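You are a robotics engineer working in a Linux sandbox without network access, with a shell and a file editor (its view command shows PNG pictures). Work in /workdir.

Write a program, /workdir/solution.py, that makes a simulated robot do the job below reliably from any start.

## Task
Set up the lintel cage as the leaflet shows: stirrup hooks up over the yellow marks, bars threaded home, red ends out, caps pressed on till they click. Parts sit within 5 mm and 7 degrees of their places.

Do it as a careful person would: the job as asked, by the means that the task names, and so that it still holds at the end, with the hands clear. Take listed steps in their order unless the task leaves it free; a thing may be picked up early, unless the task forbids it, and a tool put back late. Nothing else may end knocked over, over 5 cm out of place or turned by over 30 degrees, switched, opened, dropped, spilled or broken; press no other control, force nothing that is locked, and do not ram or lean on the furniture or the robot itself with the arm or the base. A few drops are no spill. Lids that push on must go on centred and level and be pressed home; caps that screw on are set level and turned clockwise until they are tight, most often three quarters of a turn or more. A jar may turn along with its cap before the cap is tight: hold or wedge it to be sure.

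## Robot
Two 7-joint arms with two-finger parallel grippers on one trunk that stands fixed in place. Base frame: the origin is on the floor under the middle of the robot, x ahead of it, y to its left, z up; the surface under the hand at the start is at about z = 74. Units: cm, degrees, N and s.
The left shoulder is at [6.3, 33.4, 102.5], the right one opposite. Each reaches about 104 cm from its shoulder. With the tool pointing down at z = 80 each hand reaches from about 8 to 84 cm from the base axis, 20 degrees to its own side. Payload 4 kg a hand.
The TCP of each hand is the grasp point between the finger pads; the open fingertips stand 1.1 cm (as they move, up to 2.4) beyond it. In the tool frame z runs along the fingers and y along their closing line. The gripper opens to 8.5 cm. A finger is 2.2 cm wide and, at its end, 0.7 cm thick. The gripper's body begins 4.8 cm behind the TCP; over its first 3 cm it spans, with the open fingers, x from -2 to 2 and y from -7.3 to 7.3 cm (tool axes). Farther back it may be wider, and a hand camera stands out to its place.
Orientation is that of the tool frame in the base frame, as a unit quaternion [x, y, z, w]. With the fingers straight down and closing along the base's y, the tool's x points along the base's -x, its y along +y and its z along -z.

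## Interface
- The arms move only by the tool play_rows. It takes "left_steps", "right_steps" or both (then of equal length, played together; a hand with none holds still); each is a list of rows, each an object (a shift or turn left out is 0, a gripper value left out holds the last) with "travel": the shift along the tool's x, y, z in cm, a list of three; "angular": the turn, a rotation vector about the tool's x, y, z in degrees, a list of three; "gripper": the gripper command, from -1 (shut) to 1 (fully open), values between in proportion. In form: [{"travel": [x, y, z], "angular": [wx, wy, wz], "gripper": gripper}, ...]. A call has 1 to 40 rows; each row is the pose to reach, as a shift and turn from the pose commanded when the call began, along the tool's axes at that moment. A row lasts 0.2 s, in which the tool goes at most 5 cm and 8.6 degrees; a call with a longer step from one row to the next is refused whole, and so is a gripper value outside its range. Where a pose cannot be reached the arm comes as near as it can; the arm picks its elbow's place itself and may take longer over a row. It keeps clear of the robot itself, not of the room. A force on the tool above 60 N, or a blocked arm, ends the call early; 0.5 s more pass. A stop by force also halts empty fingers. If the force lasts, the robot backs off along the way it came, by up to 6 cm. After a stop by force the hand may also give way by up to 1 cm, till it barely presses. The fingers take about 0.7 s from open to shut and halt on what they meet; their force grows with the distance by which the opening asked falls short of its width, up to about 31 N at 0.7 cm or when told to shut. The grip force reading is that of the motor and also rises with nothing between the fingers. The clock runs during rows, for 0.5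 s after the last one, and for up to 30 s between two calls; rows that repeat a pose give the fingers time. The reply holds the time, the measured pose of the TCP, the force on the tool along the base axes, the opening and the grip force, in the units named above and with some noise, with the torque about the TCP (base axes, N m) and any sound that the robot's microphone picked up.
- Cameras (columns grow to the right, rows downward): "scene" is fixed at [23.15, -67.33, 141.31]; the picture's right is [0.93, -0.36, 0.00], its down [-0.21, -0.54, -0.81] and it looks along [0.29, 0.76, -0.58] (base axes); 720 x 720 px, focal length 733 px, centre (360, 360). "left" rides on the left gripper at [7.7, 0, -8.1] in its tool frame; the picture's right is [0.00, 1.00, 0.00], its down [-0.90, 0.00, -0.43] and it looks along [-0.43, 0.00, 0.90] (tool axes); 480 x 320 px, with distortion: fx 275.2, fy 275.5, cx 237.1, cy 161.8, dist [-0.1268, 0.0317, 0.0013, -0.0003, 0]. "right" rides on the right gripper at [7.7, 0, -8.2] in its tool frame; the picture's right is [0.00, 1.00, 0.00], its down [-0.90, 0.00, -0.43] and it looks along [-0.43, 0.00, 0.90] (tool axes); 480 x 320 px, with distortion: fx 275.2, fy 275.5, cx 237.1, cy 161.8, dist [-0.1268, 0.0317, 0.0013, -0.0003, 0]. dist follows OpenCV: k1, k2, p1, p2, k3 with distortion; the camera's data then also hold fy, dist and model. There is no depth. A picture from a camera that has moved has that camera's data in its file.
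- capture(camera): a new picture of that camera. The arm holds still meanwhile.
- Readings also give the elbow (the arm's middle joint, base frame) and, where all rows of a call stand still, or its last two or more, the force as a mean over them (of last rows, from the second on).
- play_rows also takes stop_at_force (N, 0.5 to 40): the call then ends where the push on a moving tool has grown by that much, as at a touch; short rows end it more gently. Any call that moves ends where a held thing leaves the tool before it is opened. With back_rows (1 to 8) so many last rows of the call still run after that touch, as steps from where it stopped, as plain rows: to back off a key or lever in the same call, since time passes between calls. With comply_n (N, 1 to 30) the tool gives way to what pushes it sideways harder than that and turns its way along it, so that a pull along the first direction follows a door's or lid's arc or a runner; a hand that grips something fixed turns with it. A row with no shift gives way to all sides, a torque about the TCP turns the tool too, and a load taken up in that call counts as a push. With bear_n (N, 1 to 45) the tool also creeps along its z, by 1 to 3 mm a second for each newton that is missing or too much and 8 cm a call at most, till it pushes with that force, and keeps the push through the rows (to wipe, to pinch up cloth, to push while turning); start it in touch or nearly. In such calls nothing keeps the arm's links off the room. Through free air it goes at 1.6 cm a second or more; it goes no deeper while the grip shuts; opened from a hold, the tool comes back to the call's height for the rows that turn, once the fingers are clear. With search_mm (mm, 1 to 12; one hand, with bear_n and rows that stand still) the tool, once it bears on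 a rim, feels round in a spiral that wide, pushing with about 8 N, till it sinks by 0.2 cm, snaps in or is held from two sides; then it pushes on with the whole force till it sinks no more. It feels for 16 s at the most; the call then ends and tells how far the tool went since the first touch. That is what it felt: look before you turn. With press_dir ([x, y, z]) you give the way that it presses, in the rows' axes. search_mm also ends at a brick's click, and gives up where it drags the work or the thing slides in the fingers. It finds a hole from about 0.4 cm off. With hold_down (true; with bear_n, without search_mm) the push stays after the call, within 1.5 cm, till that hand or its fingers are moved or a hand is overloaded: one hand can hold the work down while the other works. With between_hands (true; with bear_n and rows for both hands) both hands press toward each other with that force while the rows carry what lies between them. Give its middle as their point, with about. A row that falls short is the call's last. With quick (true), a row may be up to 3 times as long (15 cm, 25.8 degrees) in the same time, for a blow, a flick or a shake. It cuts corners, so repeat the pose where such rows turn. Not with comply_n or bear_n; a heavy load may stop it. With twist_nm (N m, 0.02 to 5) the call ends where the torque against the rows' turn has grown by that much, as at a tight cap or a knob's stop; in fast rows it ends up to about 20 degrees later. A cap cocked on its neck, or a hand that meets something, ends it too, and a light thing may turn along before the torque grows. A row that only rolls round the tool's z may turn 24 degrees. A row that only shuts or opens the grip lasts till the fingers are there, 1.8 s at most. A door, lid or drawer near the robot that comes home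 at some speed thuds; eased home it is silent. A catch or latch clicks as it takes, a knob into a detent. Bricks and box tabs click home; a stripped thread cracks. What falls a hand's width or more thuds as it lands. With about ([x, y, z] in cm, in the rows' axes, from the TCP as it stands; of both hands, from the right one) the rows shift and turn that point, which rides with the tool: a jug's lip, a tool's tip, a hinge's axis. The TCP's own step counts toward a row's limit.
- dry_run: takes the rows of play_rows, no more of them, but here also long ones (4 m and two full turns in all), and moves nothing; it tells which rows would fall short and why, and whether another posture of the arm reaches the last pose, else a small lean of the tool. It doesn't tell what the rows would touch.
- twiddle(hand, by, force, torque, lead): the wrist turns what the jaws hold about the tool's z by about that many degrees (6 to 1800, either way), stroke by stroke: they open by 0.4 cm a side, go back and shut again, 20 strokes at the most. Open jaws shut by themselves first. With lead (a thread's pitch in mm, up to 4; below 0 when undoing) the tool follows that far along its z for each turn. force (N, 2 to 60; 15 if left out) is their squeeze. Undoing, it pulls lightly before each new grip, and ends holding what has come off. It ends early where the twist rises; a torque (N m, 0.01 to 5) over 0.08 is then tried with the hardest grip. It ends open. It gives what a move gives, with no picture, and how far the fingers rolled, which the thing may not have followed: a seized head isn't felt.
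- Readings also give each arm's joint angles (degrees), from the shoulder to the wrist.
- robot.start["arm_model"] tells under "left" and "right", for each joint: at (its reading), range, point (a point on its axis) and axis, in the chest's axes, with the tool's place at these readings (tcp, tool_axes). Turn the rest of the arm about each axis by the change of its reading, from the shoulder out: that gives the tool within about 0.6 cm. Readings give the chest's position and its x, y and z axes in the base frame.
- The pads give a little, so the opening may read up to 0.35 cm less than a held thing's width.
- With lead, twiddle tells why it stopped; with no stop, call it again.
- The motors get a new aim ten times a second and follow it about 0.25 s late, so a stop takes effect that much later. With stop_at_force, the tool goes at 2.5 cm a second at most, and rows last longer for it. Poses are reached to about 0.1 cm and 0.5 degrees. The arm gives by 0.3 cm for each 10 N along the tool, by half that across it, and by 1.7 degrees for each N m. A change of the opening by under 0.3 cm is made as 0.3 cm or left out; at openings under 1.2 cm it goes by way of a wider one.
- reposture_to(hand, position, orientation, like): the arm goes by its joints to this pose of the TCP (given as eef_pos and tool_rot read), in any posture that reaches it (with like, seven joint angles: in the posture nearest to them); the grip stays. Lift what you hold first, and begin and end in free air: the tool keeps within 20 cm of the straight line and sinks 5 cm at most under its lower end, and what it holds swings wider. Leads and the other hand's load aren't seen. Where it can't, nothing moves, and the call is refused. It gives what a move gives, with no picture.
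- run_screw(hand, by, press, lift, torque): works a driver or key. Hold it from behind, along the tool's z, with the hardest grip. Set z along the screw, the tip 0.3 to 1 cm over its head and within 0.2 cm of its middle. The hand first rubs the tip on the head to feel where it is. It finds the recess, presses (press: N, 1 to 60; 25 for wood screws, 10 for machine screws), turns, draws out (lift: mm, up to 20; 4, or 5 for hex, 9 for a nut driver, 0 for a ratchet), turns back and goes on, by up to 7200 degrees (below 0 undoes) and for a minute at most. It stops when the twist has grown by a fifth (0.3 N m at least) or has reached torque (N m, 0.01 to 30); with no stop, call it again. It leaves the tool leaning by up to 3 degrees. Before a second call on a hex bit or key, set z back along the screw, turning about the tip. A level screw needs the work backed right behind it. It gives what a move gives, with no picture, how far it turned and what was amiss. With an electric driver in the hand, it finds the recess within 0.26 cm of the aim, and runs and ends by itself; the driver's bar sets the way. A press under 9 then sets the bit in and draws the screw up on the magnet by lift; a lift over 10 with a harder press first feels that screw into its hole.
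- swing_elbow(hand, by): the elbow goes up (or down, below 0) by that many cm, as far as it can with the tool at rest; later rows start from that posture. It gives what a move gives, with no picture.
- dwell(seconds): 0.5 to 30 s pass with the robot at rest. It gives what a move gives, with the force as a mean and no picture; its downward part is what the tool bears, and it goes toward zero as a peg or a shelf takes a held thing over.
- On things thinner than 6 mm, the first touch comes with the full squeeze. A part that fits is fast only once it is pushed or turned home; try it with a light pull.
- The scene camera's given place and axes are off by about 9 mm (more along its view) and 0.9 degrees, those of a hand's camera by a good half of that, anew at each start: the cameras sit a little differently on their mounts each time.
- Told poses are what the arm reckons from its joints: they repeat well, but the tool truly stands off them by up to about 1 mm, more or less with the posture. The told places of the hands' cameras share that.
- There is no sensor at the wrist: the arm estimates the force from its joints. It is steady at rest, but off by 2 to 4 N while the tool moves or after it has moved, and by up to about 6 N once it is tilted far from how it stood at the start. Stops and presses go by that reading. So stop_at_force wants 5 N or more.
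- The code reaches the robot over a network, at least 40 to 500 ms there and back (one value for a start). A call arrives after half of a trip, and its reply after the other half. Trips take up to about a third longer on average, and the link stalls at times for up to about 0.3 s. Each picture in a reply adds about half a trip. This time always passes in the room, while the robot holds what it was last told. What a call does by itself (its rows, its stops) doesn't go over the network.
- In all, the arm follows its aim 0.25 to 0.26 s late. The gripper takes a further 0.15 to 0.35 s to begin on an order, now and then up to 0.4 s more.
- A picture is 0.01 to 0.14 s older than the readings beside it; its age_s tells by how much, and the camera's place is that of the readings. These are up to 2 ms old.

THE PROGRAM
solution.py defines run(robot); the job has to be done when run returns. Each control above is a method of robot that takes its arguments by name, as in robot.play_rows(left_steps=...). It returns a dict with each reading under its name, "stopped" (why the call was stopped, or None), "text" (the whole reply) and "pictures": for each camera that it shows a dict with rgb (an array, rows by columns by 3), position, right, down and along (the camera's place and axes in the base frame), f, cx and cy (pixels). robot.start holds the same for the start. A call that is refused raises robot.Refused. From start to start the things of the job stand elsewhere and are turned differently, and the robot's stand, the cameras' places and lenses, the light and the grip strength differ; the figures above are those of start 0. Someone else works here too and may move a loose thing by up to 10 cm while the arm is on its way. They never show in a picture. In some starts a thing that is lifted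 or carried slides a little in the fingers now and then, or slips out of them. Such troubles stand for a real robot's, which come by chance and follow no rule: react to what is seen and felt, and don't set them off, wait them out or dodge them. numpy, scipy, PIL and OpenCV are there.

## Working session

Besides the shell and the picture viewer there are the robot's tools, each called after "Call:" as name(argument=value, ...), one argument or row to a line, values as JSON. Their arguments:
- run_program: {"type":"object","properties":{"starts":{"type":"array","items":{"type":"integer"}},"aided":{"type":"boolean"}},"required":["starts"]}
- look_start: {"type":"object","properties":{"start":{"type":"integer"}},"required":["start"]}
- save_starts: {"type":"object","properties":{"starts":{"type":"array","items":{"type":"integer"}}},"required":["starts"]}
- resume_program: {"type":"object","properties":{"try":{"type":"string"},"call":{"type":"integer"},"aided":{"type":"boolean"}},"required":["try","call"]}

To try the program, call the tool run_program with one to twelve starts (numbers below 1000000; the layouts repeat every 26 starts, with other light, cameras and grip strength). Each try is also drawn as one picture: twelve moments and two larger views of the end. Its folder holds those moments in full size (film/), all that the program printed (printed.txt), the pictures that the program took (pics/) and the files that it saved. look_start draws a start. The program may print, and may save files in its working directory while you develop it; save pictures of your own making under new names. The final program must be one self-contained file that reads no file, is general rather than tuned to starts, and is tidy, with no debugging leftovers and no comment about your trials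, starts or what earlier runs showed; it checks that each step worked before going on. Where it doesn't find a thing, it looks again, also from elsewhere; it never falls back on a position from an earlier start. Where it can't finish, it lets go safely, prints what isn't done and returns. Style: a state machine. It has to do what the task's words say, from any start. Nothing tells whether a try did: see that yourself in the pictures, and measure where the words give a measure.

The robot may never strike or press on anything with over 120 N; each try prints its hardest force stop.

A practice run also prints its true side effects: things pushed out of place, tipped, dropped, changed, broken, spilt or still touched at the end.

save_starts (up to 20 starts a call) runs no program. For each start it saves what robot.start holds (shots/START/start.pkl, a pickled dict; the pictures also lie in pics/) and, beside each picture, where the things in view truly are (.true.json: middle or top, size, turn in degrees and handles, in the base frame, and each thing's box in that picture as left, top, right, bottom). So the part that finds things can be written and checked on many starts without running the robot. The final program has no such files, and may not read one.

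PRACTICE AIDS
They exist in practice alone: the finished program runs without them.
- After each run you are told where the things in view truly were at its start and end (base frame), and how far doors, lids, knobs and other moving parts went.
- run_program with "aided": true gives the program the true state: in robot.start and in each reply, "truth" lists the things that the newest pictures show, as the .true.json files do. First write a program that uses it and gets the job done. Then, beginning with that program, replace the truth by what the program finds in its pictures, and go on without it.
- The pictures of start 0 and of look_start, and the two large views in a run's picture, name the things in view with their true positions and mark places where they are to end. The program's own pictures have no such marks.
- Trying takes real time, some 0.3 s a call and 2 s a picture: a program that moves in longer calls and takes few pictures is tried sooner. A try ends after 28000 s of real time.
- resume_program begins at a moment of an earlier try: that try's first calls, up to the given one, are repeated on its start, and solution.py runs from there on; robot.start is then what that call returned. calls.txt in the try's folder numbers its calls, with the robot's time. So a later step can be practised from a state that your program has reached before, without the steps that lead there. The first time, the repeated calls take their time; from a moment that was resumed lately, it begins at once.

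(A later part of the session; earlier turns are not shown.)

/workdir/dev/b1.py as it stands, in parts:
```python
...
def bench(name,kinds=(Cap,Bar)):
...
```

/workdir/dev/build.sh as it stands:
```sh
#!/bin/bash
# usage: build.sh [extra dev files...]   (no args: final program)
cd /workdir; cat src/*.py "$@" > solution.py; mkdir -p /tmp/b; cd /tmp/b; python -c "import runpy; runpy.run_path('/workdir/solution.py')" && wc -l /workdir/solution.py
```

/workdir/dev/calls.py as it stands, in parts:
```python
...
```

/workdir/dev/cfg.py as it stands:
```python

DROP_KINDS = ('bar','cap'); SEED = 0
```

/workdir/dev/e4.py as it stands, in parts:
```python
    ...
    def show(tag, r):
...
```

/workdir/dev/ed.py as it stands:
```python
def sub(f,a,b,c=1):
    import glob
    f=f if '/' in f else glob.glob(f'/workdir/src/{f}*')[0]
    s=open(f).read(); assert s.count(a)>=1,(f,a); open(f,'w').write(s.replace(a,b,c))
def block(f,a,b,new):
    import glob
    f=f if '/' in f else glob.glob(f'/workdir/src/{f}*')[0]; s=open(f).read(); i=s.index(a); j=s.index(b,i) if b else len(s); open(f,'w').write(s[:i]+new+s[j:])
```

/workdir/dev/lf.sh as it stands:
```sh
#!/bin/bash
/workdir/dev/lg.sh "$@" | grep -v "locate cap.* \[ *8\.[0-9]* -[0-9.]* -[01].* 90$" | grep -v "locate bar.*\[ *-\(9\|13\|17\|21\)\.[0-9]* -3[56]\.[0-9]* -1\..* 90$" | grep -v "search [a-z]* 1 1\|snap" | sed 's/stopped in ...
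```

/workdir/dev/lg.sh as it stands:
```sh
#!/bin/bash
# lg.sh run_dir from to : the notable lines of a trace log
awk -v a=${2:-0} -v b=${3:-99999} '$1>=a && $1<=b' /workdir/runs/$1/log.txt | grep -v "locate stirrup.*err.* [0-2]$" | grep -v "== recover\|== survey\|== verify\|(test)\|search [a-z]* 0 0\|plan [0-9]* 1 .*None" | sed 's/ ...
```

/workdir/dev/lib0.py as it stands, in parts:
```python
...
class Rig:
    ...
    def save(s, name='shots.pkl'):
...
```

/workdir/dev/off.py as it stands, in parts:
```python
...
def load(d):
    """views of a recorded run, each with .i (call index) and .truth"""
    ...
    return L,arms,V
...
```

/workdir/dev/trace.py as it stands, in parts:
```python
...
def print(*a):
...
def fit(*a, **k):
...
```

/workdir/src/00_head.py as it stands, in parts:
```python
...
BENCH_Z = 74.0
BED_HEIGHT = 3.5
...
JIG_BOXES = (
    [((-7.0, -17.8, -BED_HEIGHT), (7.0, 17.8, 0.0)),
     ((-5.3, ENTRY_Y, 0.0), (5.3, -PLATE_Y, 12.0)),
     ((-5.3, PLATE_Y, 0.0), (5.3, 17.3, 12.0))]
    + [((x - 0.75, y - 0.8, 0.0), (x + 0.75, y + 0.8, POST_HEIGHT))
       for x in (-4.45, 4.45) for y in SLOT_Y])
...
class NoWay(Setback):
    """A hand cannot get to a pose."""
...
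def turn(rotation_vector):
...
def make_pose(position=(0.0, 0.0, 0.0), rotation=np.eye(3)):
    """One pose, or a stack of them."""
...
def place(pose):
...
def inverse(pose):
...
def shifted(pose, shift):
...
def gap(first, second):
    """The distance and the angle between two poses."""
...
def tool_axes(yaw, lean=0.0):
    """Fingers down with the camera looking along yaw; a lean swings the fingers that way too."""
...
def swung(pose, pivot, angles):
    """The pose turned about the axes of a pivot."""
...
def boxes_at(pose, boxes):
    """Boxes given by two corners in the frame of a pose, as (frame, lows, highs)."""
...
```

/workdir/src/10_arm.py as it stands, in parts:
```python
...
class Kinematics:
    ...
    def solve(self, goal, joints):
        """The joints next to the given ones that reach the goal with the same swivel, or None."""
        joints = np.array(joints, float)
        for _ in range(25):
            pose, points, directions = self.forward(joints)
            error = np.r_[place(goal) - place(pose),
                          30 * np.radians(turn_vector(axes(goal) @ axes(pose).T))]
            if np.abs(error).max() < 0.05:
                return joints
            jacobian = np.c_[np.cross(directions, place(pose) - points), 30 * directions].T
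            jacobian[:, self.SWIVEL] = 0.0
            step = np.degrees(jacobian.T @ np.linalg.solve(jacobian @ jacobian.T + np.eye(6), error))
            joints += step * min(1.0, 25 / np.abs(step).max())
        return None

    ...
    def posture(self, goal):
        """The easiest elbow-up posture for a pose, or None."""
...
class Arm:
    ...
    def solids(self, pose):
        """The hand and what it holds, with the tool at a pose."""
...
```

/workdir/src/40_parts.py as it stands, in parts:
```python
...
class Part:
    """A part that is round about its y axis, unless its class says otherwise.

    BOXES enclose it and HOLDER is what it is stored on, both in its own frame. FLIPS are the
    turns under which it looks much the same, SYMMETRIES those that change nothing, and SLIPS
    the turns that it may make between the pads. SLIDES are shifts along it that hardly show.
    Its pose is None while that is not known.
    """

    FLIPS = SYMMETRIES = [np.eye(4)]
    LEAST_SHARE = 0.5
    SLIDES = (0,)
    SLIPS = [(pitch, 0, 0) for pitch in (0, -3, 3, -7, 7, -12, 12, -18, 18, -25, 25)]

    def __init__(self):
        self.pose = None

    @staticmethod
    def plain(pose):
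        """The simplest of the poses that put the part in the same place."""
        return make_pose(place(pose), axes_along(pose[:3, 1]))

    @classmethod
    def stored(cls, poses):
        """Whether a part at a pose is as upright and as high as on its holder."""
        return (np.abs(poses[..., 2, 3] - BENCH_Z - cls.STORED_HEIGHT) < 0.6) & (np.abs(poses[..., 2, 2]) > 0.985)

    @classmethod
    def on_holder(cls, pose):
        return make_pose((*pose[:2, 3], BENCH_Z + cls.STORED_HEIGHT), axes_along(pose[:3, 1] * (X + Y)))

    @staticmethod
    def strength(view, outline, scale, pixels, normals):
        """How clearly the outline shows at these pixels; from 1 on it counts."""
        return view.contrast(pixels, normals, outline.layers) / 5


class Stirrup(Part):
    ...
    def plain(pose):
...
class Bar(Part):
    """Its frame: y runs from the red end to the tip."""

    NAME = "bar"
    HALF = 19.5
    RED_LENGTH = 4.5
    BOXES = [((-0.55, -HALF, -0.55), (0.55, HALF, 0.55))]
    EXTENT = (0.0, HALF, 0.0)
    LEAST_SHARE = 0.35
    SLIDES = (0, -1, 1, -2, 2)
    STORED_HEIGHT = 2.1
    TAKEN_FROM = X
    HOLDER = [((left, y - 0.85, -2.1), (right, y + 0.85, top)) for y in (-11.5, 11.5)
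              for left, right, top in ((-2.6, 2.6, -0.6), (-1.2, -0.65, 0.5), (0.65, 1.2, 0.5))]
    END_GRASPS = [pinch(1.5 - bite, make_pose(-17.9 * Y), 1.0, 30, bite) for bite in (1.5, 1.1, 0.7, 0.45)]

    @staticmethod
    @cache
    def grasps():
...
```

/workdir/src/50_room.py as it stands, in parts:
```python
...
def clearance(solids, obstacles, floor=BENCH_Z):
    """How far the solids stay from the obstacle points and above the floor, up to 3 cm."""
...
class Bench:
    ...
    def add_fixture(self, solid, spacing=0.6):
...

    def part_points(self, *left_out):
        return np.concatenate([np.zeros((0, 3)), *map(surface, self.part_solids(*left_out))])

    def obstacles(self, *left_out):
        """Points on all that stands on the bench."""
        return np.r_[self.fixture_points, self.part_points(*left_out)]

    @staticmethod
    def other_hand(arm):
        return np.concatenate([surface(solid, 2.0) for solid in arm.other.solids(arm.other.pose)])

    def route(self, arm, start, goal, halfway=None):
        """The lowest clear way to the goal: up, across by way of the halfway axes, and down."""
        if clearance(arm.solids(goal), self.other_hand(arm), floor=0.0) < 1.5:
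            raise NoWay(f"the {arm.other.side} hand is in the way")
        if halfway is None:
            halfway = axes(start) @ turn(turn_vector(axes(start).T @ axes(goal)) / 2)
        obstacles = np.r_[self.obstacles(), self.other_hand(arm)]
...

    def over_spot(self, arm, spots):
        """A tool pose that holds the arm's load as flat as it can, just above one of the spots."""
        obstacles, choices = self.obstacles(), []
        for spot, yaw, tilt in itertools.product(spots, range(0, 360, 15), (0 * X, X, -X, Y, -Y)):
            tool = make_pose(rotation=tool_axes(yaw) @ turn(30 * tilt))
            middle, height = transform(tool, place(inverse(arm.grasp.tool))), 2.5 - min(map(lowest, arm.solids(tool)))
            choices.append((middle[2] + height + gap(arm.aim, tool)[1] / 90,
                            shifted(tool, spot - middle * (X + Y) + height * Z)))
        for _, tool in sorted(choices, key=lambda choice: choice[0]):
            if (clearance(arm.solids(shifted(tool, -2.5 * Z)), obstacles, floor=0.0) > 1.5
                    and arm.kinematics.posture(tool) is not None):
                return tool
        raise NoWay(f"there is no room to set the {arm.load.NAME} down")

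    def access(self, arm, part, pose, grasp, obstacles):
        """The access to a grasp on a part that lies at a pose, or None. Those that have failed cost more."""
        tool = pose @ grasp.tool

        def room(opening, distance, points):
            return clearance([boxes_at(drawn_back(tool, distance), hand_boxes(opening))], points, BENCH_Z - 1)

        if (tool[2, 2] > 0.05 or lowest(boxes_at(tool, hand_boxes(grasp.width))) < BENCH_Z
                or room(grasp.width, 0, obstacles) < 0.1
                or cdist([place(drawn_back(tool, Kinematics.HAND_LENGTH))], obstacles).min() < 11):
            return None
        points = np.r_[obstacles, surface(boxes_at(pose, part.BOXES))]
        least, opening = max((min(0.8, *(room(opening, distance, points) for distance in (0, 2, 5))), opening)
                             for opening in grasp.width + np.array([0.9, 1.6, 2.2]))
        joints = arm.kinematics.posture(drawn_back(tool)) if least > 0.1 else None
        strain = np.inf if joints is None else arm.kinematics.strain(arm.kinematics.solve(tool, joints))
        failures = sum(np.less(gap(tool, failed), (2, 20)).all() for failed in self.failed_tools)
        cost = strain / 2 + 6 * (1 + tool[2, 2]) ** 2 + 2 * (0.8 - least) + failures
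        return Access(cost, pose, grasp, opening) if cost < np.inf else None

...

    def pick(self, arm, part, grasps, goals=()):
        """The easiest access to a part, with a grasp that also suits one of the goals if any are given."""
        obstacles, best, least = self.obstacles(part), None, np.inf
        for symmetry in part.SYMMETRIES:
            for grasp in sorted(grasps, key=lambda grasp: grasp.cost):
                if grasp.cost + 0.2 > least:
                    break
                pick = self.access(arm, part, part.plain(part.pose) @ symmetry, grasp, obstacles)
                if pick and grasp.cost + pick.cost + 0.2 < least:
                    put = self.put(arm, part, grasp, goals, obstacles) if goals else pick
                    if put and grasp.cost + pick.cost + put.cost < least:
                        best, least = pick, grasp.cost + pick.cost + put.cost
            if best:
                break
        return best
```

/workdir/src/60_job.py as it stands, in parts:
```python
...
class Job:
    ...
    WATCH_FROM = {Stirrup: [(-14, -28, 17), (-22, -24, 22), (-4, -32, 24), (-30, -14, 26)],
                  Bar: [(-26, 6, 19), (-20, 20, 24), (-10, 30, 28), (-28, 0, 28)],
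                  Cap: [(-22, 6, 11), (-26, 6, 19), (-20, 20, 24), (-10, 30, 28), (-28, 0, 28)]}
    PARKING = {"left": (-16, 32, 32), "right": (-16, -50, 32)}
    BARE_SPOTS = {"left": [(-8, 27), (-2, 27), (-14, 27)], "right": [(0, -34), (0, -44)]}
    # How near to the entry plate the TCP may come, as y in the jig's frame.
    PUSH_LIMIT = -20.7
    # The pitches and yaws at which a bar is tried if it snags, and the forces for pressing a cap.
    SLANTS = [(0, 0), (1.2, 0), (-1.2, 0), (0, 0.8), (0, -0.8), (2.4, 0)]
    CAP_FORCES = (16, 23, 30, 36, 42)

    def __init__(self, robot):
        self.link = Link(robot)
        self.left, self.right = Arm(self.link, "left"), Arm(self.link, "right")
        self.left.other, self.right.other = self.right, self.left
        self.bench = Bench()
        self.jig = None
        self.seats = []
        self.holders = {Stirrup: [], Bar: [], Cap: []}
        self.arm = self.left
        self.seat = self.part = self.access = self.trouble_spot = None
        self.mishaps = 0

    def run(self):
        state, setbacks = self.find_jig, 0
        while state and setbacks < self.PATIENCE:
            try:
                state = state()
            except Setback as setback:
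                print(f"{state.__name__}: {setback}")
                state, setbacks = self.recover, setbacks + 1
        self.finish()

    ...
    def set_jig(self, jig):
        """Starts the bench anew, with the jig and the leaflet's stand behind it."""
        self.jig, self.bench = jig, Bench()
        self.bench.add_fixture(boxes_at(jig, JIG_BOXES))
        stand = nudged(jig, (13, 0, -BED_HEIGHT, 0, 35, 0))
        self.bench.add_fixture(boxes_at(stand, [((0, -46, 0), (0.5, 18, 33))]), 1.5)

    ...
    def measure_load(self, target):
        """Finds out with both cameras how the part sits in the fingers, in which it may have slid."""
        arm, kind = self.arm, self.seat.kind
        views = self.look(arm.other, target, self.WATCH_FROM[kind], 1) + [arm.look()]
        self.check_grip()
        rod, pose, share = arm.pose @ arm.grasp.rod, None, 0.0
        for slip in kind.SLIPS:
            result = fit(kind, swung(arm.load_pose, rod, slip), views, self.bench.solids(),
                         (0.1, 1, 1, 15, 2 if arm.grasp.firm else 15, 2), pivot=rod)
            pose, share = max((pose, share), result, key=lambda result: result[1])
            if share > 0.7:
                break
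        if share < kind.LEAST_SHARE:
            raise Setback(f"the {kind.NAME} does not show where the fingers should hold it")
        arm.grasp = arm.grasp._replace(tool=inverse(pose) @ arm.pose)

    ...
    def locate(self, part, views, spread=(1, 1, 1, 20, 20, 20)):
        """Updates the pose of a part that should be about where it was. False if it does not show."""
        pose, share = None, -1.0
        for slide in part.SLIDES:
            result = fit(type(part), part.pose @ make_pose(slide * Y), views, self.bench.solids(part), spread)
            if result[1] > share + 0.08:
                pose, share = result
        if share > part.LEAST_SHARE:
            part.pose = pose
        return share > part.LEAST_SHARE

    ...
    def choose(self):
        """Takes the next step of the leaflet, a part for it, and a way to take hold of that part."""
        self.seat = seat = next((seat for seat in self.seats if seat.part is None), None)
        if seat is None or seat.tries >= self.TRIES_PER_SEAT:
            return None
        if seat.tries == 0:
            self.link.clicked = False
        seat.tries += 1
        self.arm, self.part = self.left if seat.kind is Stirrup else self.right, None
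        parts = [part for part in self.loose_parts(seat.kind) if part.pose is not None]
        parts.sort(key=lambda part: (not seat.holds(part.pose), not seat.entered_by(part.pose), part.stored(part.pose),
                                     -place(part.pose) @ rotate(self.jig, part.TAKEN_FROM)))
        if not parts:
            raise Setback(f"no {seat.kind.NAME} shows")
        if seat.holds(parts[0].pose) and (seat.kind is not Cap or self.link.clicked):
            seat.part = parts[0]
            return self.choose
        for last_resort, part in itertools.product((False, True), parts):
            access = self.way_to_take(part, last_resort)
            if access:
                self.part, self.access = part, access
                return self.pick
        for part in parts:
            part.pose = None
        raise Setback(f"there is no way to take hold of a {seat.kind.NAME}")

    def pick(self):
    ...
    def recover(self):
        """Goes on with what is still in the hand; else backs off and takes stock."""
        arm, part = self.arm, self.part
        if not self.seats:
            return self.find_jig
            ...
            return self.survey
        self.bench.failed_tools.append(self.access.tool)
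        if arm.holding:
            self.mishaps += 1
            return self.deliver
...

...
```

```bash
cd /workdir; python dev/calls.py runs/027_start7 450 456; cat dev/show.py; python dev/show.py runs/027_start13 209 217 218 >/dev/null; cp v/s.png v/s1.png; python dev/show.py runs/027_start7 451 449; python -c "
from PIL import Image
a=Image.open('v/s1.png');b=Image.open('v/s.png');print(a.size,b.size)
c=Image.new('RGB',(max(a.width,b.width),a.height+b.height));c.paste(a,(0,0));c.paste(b,(0,a.height));c.save('v/s2.png')"; dev/lf.sh 027_start13 500 800 | grep -v "locate cap"
```

```text
450 875.1 play_r r 8  [-15.5  -44.01   3.7 ] w 8.53 F [2. 1. 2.] [  9  38   2 113 -53  40 -48]  
451 capture right 
452 876.9 play_r r 1  [-15.53 -43.98   3.71] w 3.23 F [2. 1. 2.] [  9  38   2 113 -54  40 -48]  
453 879.7 play_r r 11 G [-15.44 -41.5   -0.78] w 3.23 F [ 2. -1.  2.] [  9  45  -2 113 -60  34 -42]  
454 880.9 play_r r 1  [-15.59 -41.47  -0.79] w 2.39 F [-1.  1.  2.] [  9  45  -2 113 -60  35 -42]  
455 882.1 play_r r 1  [-15.39 -41.43  -0.78] w 3.16 F [ 1. -0.  1.] [  9  45  -2 113 -60  34 -42]  
# show.py run_dir call... : montage of those captures -> v/s.png, with the truth of loose parts
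exec(open('/workdir/dev/off.py').read())
d=sys.argv[1]; L=pickle.load(open(d+'/rec.pkl','rb')); j=true_jig(int(d.rstrip('/').split('start')[1])); ims=[]
for i in map(int,sys.argv[2:]):
    n,kw,r=L[i]
    if n!='capture': print(i,n); continue
    ims.append(np.ascontiguousarray(np.uint8(r['pictures'][kw['camera']]['rgb'])[...,::-1])); cv2.putText(ims[-1],str(i),(5,20),0,.6,(0,255,255),2)
    print(i,[(t['name'][-7:],transform(inverse(j),t['centre']).round(1).tolist(),t['tilt']) for t in r.get('truth',[]) if 'stirrup' in t['name'] and t['tilt']>3])
while len(ims)%2 and len(ims)>1: ims.append(0*ims[0])
cv2.imwrite('/workdir/v/s.png',np.vstack([np.hstack(ims[k:k+2]) for k in range(0,len(ims),2)]))
451 []
449 []
(960, 640) (960, 320)
500 == pick upper far bar
505 == thread_bar upper far bar
507 ! stopped in row 4 (right hand): the held thing left the tool; None F [2.6 0.6 1.7]
507 PRINT thread_bar: stopped in row 4 (right hand): the held thing left the tool
525 locate bar [0.87, 0.83, 0.88, 0.73, 0.77] [-15.95 -37.68 -1.33 -0.03 0.05 -0.31] err [ 0.02 -0.05 0.05] 90
525 == pick upper far bar
527 locate bar [0.86, 0.9, 0.84, 0.9, 0.84] [-16.03 -37.67 -1.41 0.17 0.05 -0.3 ] err [-0.07 -0.05 -0.03] 90
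530 == lift upper far bar
535 load [0.81] 1 change [-0.11 0.16 0.08 0.11 0.04 0.38] err [-0.08 0.11 -0.01] 90
535 == thread_bar upper far bar
539 load [0.63] 11 change [-0.01 -0.19 0.07 0.59 -0. -0.07] err [-0.05 -0.05 0.12] 90
542 DROPPED bar [ 3.13 -31.42 9.6 0.06 -0.06 -0.05]
559 locate bar [0.66, 0.59, 0.57, 0.55, 0.54] [ 3.12 -32.77 7.75 6.38 0.05 0.44] err [-0. -0.04 -0.07] 96
559 == pick upper far bar
561 locate bar [0.88, 0.81, 0.97, 0.73, 0.84] [ 2.92 -31.78 7.83 7.65 0.09 -0.01] err [-0.2 0.95 0.02] 96
564 == thread_bar upper far bar
566 ! guard 28 F [ 0.9 -1.9 -0.7]
568 ! guard 7 F [ 0.7 -2.4 0.1]
570 ! guard 7 F [ 3.1 -1.9 -2.5]
572 ! guard 8 F [ 0.4 -0.3 1. ]
574 ! guard 7 F [ 2. -2.1 -0.8]
576 ! guard 8 F [ 0.1 -2.4 -0.2]
577 PRINT thread_bar: the bar has run against something
577 == thread_bar upper far bar
580 load [0.62] 11 change [ 0.17 -0.83 -1.04 -5.42 -0.02 -0.61] err [ 0.31 0.26 -0.44] 86
581 ! guard 8 F [ 1.7 -0.9 3.2]
583 ! guard 11 F [-0.2 -0.4 2.9]
584 let go [ 3.38 -2.54 9.93 1.1 -0.11 -0.43] F [ 0.25 -3.19 0.5 ] err [0.18 0.31 0.33] 90
588 locate bar [0.44, 0.33, 0.37, 0.37, 0.37] [ 2.99 -2.37 9.52 0.47 0.05 0.03] err [-0.1 0.48 0.02] 90
588 == pick upper near bar
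593 == thread_bar upper near bar
600 load [0.67] 11 change [-0.13 0.18 0.03 0.03 0.03 0.66] err [-0.07 -0.04 -0.01] 90
603 DROPPED bar [ -3.12 -36.12 9.52 -0.1 -0. 0.14]
622 locate bar [0.9, 0.85, 0.82, 0.77, 0.79] [ 4.4 -39.49 -2.92 0.02 0.3 -7.8 ] err [0.04 0.05 0.06] 90
622 plan 325 4 cpu 0.2 [3.21 0.87 1.9 ] [-0. -2. 1.85] [ 0. 0. -1.]
622 == pick upper near bar
624 locate bar [0.94, 0.92, 0.94, 0.92, 0.84] [ 4.31 -39.47 -2.9 -0.09 0.31 -7.87] err [-0.05 0.06 0.08] 90
627 == lift upper near bar
634 load [0.67] 11 change [-0.08 0.27 -0.13 0.47 0.85 0.03] err [0.01 0.39 0.08] 90
634 == lay_down upper near bar
641 load [0.7] 11 change [-0.06 0.04 0.01 -0.18 2.05 0.18] err [-0.05 0.41 0.06] 89
643 let go [-13.7 -36.13 -1.33 0.19 -0.09 0.11] F [0.26 1.34 1.3 ] err [-0.13 0.42 0.05] 90
662 == pick upper near bar
667 == thread_bar upper near bar
673 load [0.7] 2 change [-0.13 0.01 0.05 -0.43 0.05 0.5 ] err [-0.05 0.05 0.08] 89
677 let go [ -3.15 -15.63 9.63 0.18 -0.03 -0.04] F [-0.65 -3.29 1.8 ] err [-0.09 0.07 0.12] 91
679 == pick upper near bar
681 locate bar [0.71, 0.73, 0.83, 0.59, 0.61] [ -3.35 -14.72 9.54 1.77 0.02 0.22] err [-0.2 0.99 0.03] 90
684 == thread_bar upper near bar
685 ! guard 20 F [ 1.8 0.4 -0.5]
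687 ! guard 8 F [ 0.7 -1.7 -0.6]
689 ! guard 8 F [ 1.2 -2.7 -1.8]
691 ! guard 7 F [ 0.3 -3.1 -1.9]
693 ! guard 8 F [ 1.8 -3. -0.1]
695 ! guard 8 F [ 1.6 -1.5 0.1]
696 PRINT thread_bar: the bar has run against something
696 == thread_bar upper near bar
697 ! stopped in row 3 (right hand): the held thing left the tool; None F [ 0.2 -1.3 2.4]
697 PRINT thread_bar: stopped in row 3 (right hand): the held thing left the tool
715 search bar 1 0 views 6
728 search bar 1 0 views 6
740 search bar 1 0 views 6
756 search bar 1 0 views 6
770 locate bar [0.63, 0.51, 0.56, 0.48, 0.54] [ -2.82 -10.41 9.11 -5.26 0.44 -3.35] err [-0.01 0.13 0. ] 85
770 == pick upper near bar
772 locate bar [0.62, 0.61, 0.74, 0.52, 0.45] [-2.9 -9.47 8.94 -3.55 0.4 -3.33] err [-0.09 1.07 -0.16] 85
775 == thread_bar upper near bar
776 ! guard 9 F [ 0.7 -2.3 1.5]
778 ! guard 7 F [-0.4 -0.4 0.6]
780 ! guard 8 F [ 0.4 -3. 0.5]
782 ! guard 8 F [ 0.7 -3.2 3.1]
784 ! guard 7 F [ 2.2 -1.3 0.1]
786 ! guard 15 F [ 0.7 -0.9 2.8]
787 PRINT thread_bar: the bar has run against something
787 == thread_bar upper near bar
790 load [0.63] 11 change [ 0.4 0.16 -2.38 -8.54 -0.12 -1.19] err [ 0.22 1.48 -0.47] 87
792 let go [-2.82 -1.31 11. 4.82 0.07 -0.74] F [ 2.66 -3.23 -2.4 ] err [0.33 1.52 1.3 ] 90
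798 locate bar [0.17, 0.26, 0.17, 0.27, 0.14] [-2.82 -1.31 11. 4.82 -0.01 -0.75] err [0.23 1.51 1.5 ] 90
798 PRINT verify: the upper near bar does not sit in its place
```

View /workdir/v/s2.png

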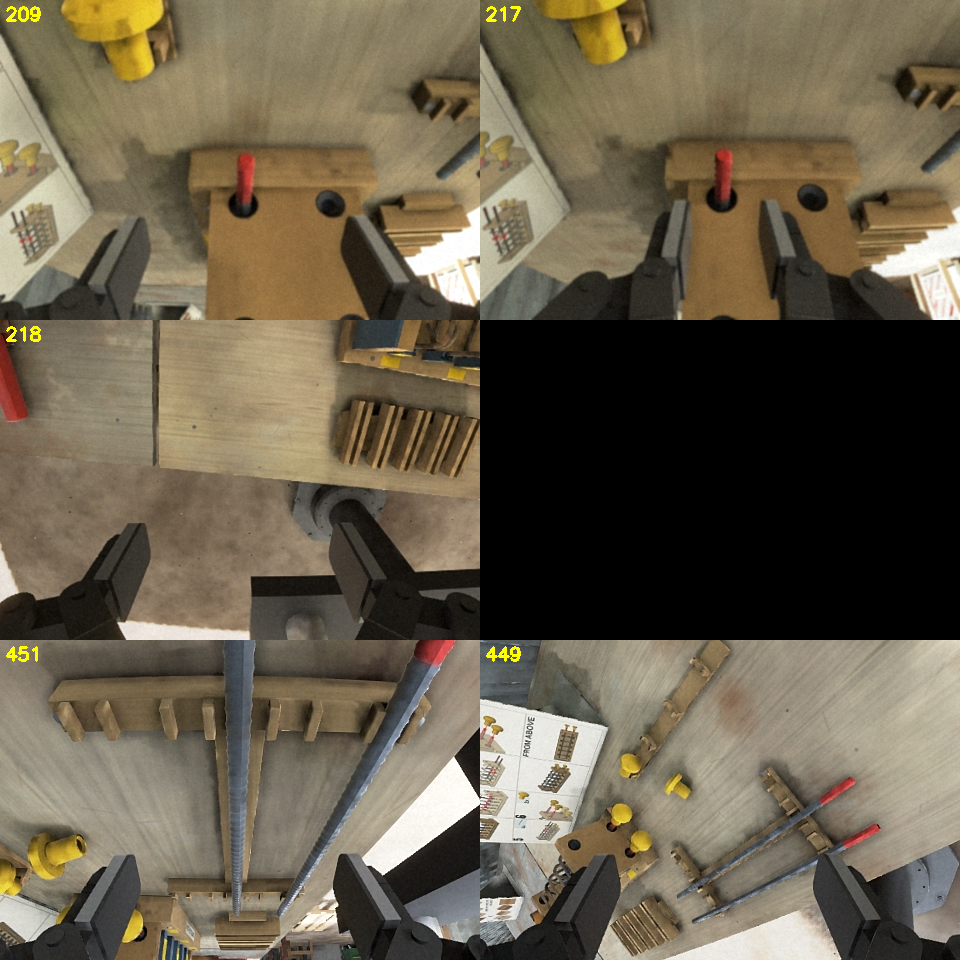

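```bash
cd /workdir; dev/lf.sh 027_start6 365 520 | grep -v "locate bar"; echo; dev/lf.sh 027_start6 725 870 | grep -v "locate bar"; python - <<'E'
import pickle,glob
for d,ii in (('6',(487,765,766)),('2',(326,))):
    L=pickle.load(open(f'runs/027_start{d}/rec.pkl','rb'))
    for i in ii: print(d,i,[l[50:] for l in L[i][2]['text'].split('\n') if 'reach' in l])
    print([(i,r['refused'][:150]) for i,(n,k,r) in enumerate(L) if 'refused' in r][:8])
E
```

```text
365 == press_cap lower near cap
371 load [0.8] 1 change [ 0.01 0.01 0.05 1.93 -0.05 0.02] err [0.05 0.05 0.01] 89
374 DROPPED cap [ -3.11 -22.95 1.29 -0.06 -0.11 -0.16]
394 locate cap [0.9] [ -0.04 -34.37 -1.66 -5.11 3.01 87.46] err [ 0.1 0.05 -0.05] 90
394 locate cap [0.87] [ -3.41 -26.5 -1.63 15.66 -112.07 -123.25] err [ 0.08 -0.09 -0.03] 180
394 plan 85 6 cpu 1.5 [2.9 2.58 4.05] [-0. 2.04 1.63] [ 0.84 -0.03 -0.54]
394 == pick lower near cap
394 PRINT pick: the right arm cannot change its posture
408 locate cap [0.9] [ -0.05 -34.38 -1.62 -6.28 4.67 86.85] err [ 0.09 0.05 -0.01] 90
408 locate cap [0.79] [ -3.52 -26.36 -1.55 71.95 50.99 53.99] err [-0.03 0.05 0.05] 180
408 plan 85 6 cpu 0.8 [2.9 1.58 4.05] [-0. 2.04 1.63] [-0.43 0.69 -0.59]
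408 == pick lower near cap
410 locate cap [0.84] [ -3.55 -26.37 -1.58 72.73 51.42 53.8 ] err [-0.06 0.04 0.02] 180
413 == lift lower near cap
418 load [1.0] 1 change [-0.02 0.11 -0.04 3.91 1.01 -0.59] err [-0.07 0.12 0.05] 179
418 == lay_down lower near cap
423 load [0.8] 6 change [ -0.05 0.63 0.96 -32. -1.34 -0.06] err [-0.03 0.75 0.91] 91
427 load [0.75] 2 change [ -0.01 0.35 0.48 -10.14 -0.5 0.03] err [-0.06 0.53 1.62] 123
427 PRINT lay_down: the cap has shifted too far in the fingers
427 == set_down lower near cap
429 ! guard 4 F [ 0.1 0.2 -0.8]
429 let go [ 0.01 -44.06 0.44 -8.31 -0.49 -2.09] F [ 0.11 0.2 -0.8 ] err [-0.02 0.47 1.65] 125
450 locate cap [0.85] [ -0.03 -34.39 -1.61 -4.01 4.95 87.99] err [ 0.11 0.03 -0.01] 90
450 locate cap [0.86] [ -0.06 -46.64 -1.46 68.03 64.3 71.5 ] err [-0.02 -0. 0.15] 180
450 plan 85 6 cpu 1.5 [2.6 1.97 4.05] [-0. 2.08 0.98] [-0.27 -0.61 -0.75]
450 == pick lower near cap
454 locate cap [0.92] [ -0.03 -46.69 -1.6 69.35 64.98 71.32] err [ 0. -0.06 0.01] 180
457 == lift lower near cap
462 load [0.97] 1 change [-0.01 -0.12 0.06 6.55 -0.06 0.05] err [-0.02 0.02 -0.13] 179
462 == set_down lower near cap
464 ! guard 10 F [ 0.4 -0.2 -0.4]
464 let go [ -0.01 -44. -1.55 28.54 100.24 116.26] F [ 0.39 -0.21 -0.4 ] err [-0.06 0.03 -0.14] 168
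484 locate cap [0.85] [ -0.06 -34.38 -1.61 -5.15 5.25 87.13] err [ 0.08 0.04 -0.01] 90
484 locate cap [0.82] [ -0. -43.7 -1.43 78.48 28.46 52.84] err [-0.17 -0.07 0.18] 180
484 plan 85 6 cpu 1.5 [2.9 0.92 4.05] [-0. 2.43 1.33] [-0.43 0.36 -0.83]
484 == pick lower near cap
486 locate cap [0.57] [ -0. -43.7 -1.43 78.48 28.46 52.84] err [-0.17 -0.07 0.18] 180
486 PRINT pick: the cap is no longer where it was
487 PRINT recover: out of the right arm's reach
503 locate cap [0.88] [ 0.02 -34.37 -1.66 -8.13 7.74 86.84] err [ 0.16 0.05 -0.06] 90
503 locate cap [0.72] [ 0.15 -43.85 -1.47 30.36 91.15 119.75] err [-0.01 -0.22 0.13] 180
503 plan 85 6 cpu 0.6 [2.6 0.21 6. ] [-0. 0.18 1.23] [-0.23 -0.44 -0.87]
503 == pick lower near cap
505 locate cap [1.0] [ 0.07 -43.88 -1.49 30.43 91.27 119.68] err [-0.09 -0.25 0.11] 180
508 == lift lower near cap
513 load [0.85] 1 change [-0.06 -0.21 -0.01 0.14 -1.99 2.02] err [-0.13 -0.26 -0.14] 180
513 == lay_down lower near cap
518 load [0.88] 1 change [ 0.01 -0.03 0.01 -0.12 -0.25 0.29] err [-0.11 0.02 -0.23] 105
520 let go [ 8.49 -52.43 -1.1 0.12 0.12 -1.91] F [1.13 0.96 0. ] err [-0.1 -0.02 -0.29] 105

729 load [0.95] 1 change [ 0. 0.03 0.05 2.96 -0.22 0.15] err [0.01 0.11 0.03] 168
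729 == set_down upper far cap
731 ! guard 11 F [-0.9 -1.1 -2.6]
731 let go [ 0.04 -34. -1.44 76.5 18.87 23.59] F [-0.94 -1.07 -2.6 ] err [-0.03 0.03 -0.04] 171
751 locate cap [0.76] [ 0.06 -34.47 -1.38 24.71 90.26 114.32] err [-0.2 -0.14 0.22] 180
751 plan 85 9 cpu 0.4 [2.6 0.01 6. ] [-0. 0.46 0.87] [-0.2 -0.15 -0.97]
751 == pick upper far cap
753 locate cap [0.75] [ 0.04 -34.48 -1.42 25.17 90.58 114.35] err [-0.22 -0.14 0.19] 180
756 == lift upper far cap
761 load [0.88] 1 change [ 0.02 -0.22 0.23 12.48 0.25 -0.43] err [-0. 0.09 0.03] 180
761 == set_down upper far cap
763 let go [ 0.01 -43.98 -1.42 59.98 100.89 80.64] F [-0.99 0.33 2.6 ] err [ 0.06 0.05 -0.01] 164
765 PRINT set_down: out of the right arm's reach
766 PRINT recover: out of the right arm's reach
786 locate cap [0.85] [ -0.38 -44.36 -1.59 49.56 -89.48 -98.27] err [ 0.08 -0.04 0.02] 180
786 plan 85 9 cpu 0.5 [2.9 0.51 4.05] [-0. 2.43 1.33] [ 0.29 -0.58 -0.76]
786 == pick upper far cap
788 locate cap [1.0] [ -0.43 -44.42 -1.55 49.54 -89.48 -98.24] err [ 0.03 -0.11 0.06] 180
791 == lift upper far cap
793 load [0.64] 23 change [ 0. 0.03 0.03 0.1 -0.06 0.08] err [ 0.02 -0.13 0.03] 180
793 == lay_down upper far cap
798 load [0.92] 1 change [-0.01 -0.21 0.11 5.86 0.42 -0.46] err [ 0.17 0.06 -0.04] 94
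798 PRINT lay_down: the cap has shifted too far in the fingers
798 == set_down upper far cap
803 ! guard 10 F [-1.2 0.2 0. ]
803 let go [ -0.02 -33.97 -1.35 16.28 16.22 86.84] F [-1.19 0.24 0. ] err [ 0.11 0.05 -0.05] 109
824 locate cap [0.81] [ 2.59 -34.09 -1.49 49.33 -90.98 -95.44] err [ 0.12 -0.08 0.11] 180
824 plan 85 9 cpu 0.5 [2.9 0.1 4.05] [-0. 2.73 0.94] [ 0.41 -0.22 -0.89]
824 == pick upper far cap
828 locate cap [0.94] [ 2.54 -34.07 -1.57 49.18 -91.29 -95.08] err [ 0.07 -0.06 0.04] 180
831 == lift upper far cap
837 load [0.97] 1 change [ 0.01 -0.07 -0.09 1.75 -0.1 0.17] err [ 0.13 -0.01 -0.1 ] 180
837 == lay_down upper far cap
843 PRINT lay_down: the right arm cannot change its posture
843 == lay_down upper far cap
845 PRINT lay_down: the right arm cannot change its posture
845 == lay_down upper far cap
847 PRINT lay_down: the right arm cannot change its posture
847 == lay_down upper far cap
849 PRINT lay_down: the right arm cannot change its posture
849 == lay_down upper far cap
851 PRINT lay_down: the right arm cannot change its posture
851 == set_down upper far cap
853 ! guard 9 F [-1.2 -0.2 -2.1]
853 let go [ -0. -44.08 -1.64 51.68 -93.53 -90.89] F [-1.21 -0.16 -2.1 ] err [ 0.15 -0.05 -0.13] 180
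6 487 ['arm can: row 3 (row 3: joint 6 at its end (1 is at the shoulder); short by 1.5 cm and 0.0 degrees)']
6 765 ['arm can: row 3 (row 3: joint 6 at its end (1 is at the shoulder); short by 0.9 cm and 0.0 degrees)']
6 766 ['arm can: row 1 (row 1: joint 6 at its end (1 is at the shoulder); short by 1.3 cm and 0.0 degrees)']
[(839, 'it found no way there; nothing moved'), (843, 'it found no way there; nothing moved'), (844, 'it found no way there; nothing moved'), (845, 'it found no way there; nothing moved'), (846, 'it found no way there; nothing moved'), (847, 'it found no way there; nothing moved'), (848, 'it found no way there; nothing moved'), (849, 'it found no way there; nothing moved')]
2 326 ['arm can: row 3 (row 3: joint 4 at its end (1 is at the shoulder); short by 0.9 cm and 0.0 degrees)']
[]
```

```bash
cd /workdir; python - <<'E'
exec(open('dev/ed.py').read())
sub('40','''    the turns that it may make between the pads. SLIDES are shifts along it that hardly show.
    Its pose is None while that is not known.
''','''    the turns that it may make between the pads. Its pose is None while that is not known.
''')
sub('40','    SLIDES = (0,)\n','')
sub('40','    SLIDES = (0, -1, 1, -2, 2)\n','')
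sub('60','''        pose, share = None, -1.0
        for slide in part.SLIDES:
            result = fit(type(part), part.pose @ make_pose(slide * Y), views, self.bench.solids(part), spread)
            if result[1] > share + 0.08:
                pose, share = result
        if share > part.LEAST_SHARE:
            part.pose = pose
''','''        pose, share = fit(type(part), part.pose, views, self.bench.solids(part), spread)
        if share > part.LEAST_SHARE:
            part.pose = part.settled(pose)
''')
sub('40','''    @staticmethod
    def strength(view, outline, scale, pixels, normals):
        """How''','''    @classmethod
    def settled(cls, pose):
        """A measured pose, corrected by what is known about the surface that the part lies on."""
        return pose

    @staticmethod
    def strength(view, outline, scale, pixels, normals):
        """How''')
sub('40','''    @classmethod
    def outline(cls, eye):
        radius, band''','''    @classmethod
    def settled(cls, pose):
        for height in (cls.STORED_HEIGHT, 0.53):
            if abs(pose[2, 3] - BENCH_Z - height) + cls.HALF * abs(pose[2, 1]) < 0.75:
                return shifted(cls.on_holder(pose), (height - cls.STORED_HEIGHT) * Z)
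        return pose

    @classmethod
    def outline(cls, eye):
        radius, band''')
sub('60','SLANTS = [(0, 0), (1.2, 0), (-1.2, 0), (0, 0.8), (0, -0.8), (2.4, 0)]','SLANTS = [(0, 0), (1.5, 0), (-1.5, 0), (3, 0), (1, 1), (1, -1), (4.5, 0)]')
sub('60','''        rod, pose, share = arm.pose @ arm.grasp.rod, None, 0.0
        for slip in kind.SLIPS:
            result = fit(kind, swung(arm.load_pose, rod, slip), views, self.bench.solids(),
                         (0.1, 1, 1, 15, 2 if arm.grasp.firm else 15, 2), pivot=rod)
            pose, share = max((pose, share), result, key=lambda result: result[1])
            if share > 0.7:
                break
''','''        rod, spread, fits = arm.pose @ arm.grasp.rod, (0.1, 1, 1, 15, 2 if arm.grasp.firm else 15, 2), []
        for slip in kind.SLIPS:
            pose, share = fit(kind, swung(arm.load_pose, rod, slip), views, self.bench.solids(), spread, pivot=rod)
            fits.append((share - np.linalg.norm(slip) / 300, share, pose))
            if fits[-1][0] > 0.7:
                break
        _, share, pose = max(fits, key=lambda result: result[0])
''')
# failed tools
sub('60','''        self.bench.failed_tools.append(self.access.tool)
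        if arm.holding''','''        if self.failed_state in (self.pick, self.lift):
            self.bench.failed_tools.append(self.access.tool)
        if arm.holding''')
sub('60','''                state, setbacks = self.recover, setbacks + 1
''','''                self.failed_state, state, setbacks = state, self.recover, setbacks + 1
''')
sub('60','self.access = self.trouble_spot = None','self.access = self.trouble_spot = self.failed_state = None')
sub('60','''        for part in parts:
            part.pose = None
        raise''','''        for part in parts:
            part.pose = None
        self.bench.failed_tools.clear()
        raise''')
sub('50','''        failures = sum(np.less(gap(tool, failed), (2, 20)).all() for failed in self.failed_tools)
        cost = strain / 2 + 6 * (1 + tool[2, 2]) ** 2 + 2 * (0.8 - least) + failures
        return''','''        cost = strain / 2 + 6 * (1 + tool[2, 2]) ** 2 + 2 * (0.8 - least)
        return''')
sub('50',' or None. Those that have failed cost more."""',' or None."""')
block('50','    def pick(self, arm',None,'''    def pick(self, arm, part, grasps, goals=()):
        """The easiest access to a part, with a grasp that also suits one of the goals if any are given.

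        An access that has failed before costs more, and one that has failed twice is left out.
        """
        obstacles, best, least = self.obstacles(part), None, np.inf
        for symmetry in part.SYMMETRIES:
            pose = part.plain(part.pose) @ symmetry
            for grasp in sorted(grasps, key=lambda grasp: grasp.cost):
                if grasp.cost + 0.2 > least:
                    break
                pick = self.access(arm, part, pose, grasp, obstacles)
                if pick is None:
                    continue
                failures = sum(np.less(gap(pick.tool, tool), (2, 20)).all() for tool in self.failed_tools)
                cost = grasp.cost + pick.cost + failures
                if failures < 2 and cost + 0.2 < least:
                    put = self.put(arm, part, grasp, goals, obstacles) if goals else pick
                    if put and cost + put.cost < least:
                        best, least = pick, cost + put.cost
            if best:
                break
        return best


''')
block('50','    def over_spot','    def access','''    def over_spot(self, arm, spots):
        """A tool pose that holds the arm's load as flat and low as it can, just above one of the spots."""
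        obstacles, choices = self.obstacles(), []
        tilts = [0 * X] + [angle * axis for angle in (25, 50) for axis in (X, -X, Y, -Y)]
        for spot, yaw, tilt in itertools.product(spots, range(0, 360, 15), tilts):
            tool = make_pose(rotation=tool_axes(yaw) @ turn(tilt))
            tool = shifted(tool, -min(map(lowest, arm.solids(tool))) * Z)
            load = tool @ inverse(arm.grasp.tool)
            top = load[2, 3] + np.linalg.norm(load[2, :3] * arm.load.EXTENT)
            choices.append((top + gap(arm.aim, tool)[1] / 180, shifted(tool, spot - place(load) * (X + Y))))
        for _, tool in sorted(choices, key=lambda choice: choice[0]):
            if clearance(arm.solids(tool), obstacles, floor=0.0) > 1.5 and arm.kinematics.posture(tool) is not None:
                return shifted(tool, 2.5 * Z)
        raise NoWay(f"there is no room to set the {arm.load.NAME} down")

''')
sub('60','''        self.bench.add_fixture(boxes_at(jig, JIG_BOXES))
''','''        self.bench.add_fixture(boxes_at(jig, JIG_BOXES))
        self.bench.add_fixture(boxes_at(jig, [((-16.8, -47, -BED_HEIGHT), (-14.2, -25, 0.6 - BED_HEIGHT))]))
''')
sub('60','"""Starts the bench anew, with the jig and the leaflet\'s stand behind it."""','"""Starts the bench anew, with the jig, the spine of the bars\' rack and the leaflet\'s stand."""')
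E
sed -i "s/S\[st,w\[2\]\].append((A\[0\]\[-1\]/S[st,w[2]].append((A[0].max()/" dev/sum.py
echo "
DROP_KINDS = ('stirrup',); SEED = 1" > dev/cfg.py; dev/build.sh dev/trace.py dev/drop.py dev/cfg.py dev/rec.py; cp -r src /tmp/src_028
```

```text
2035 /workdir/solution.py
```

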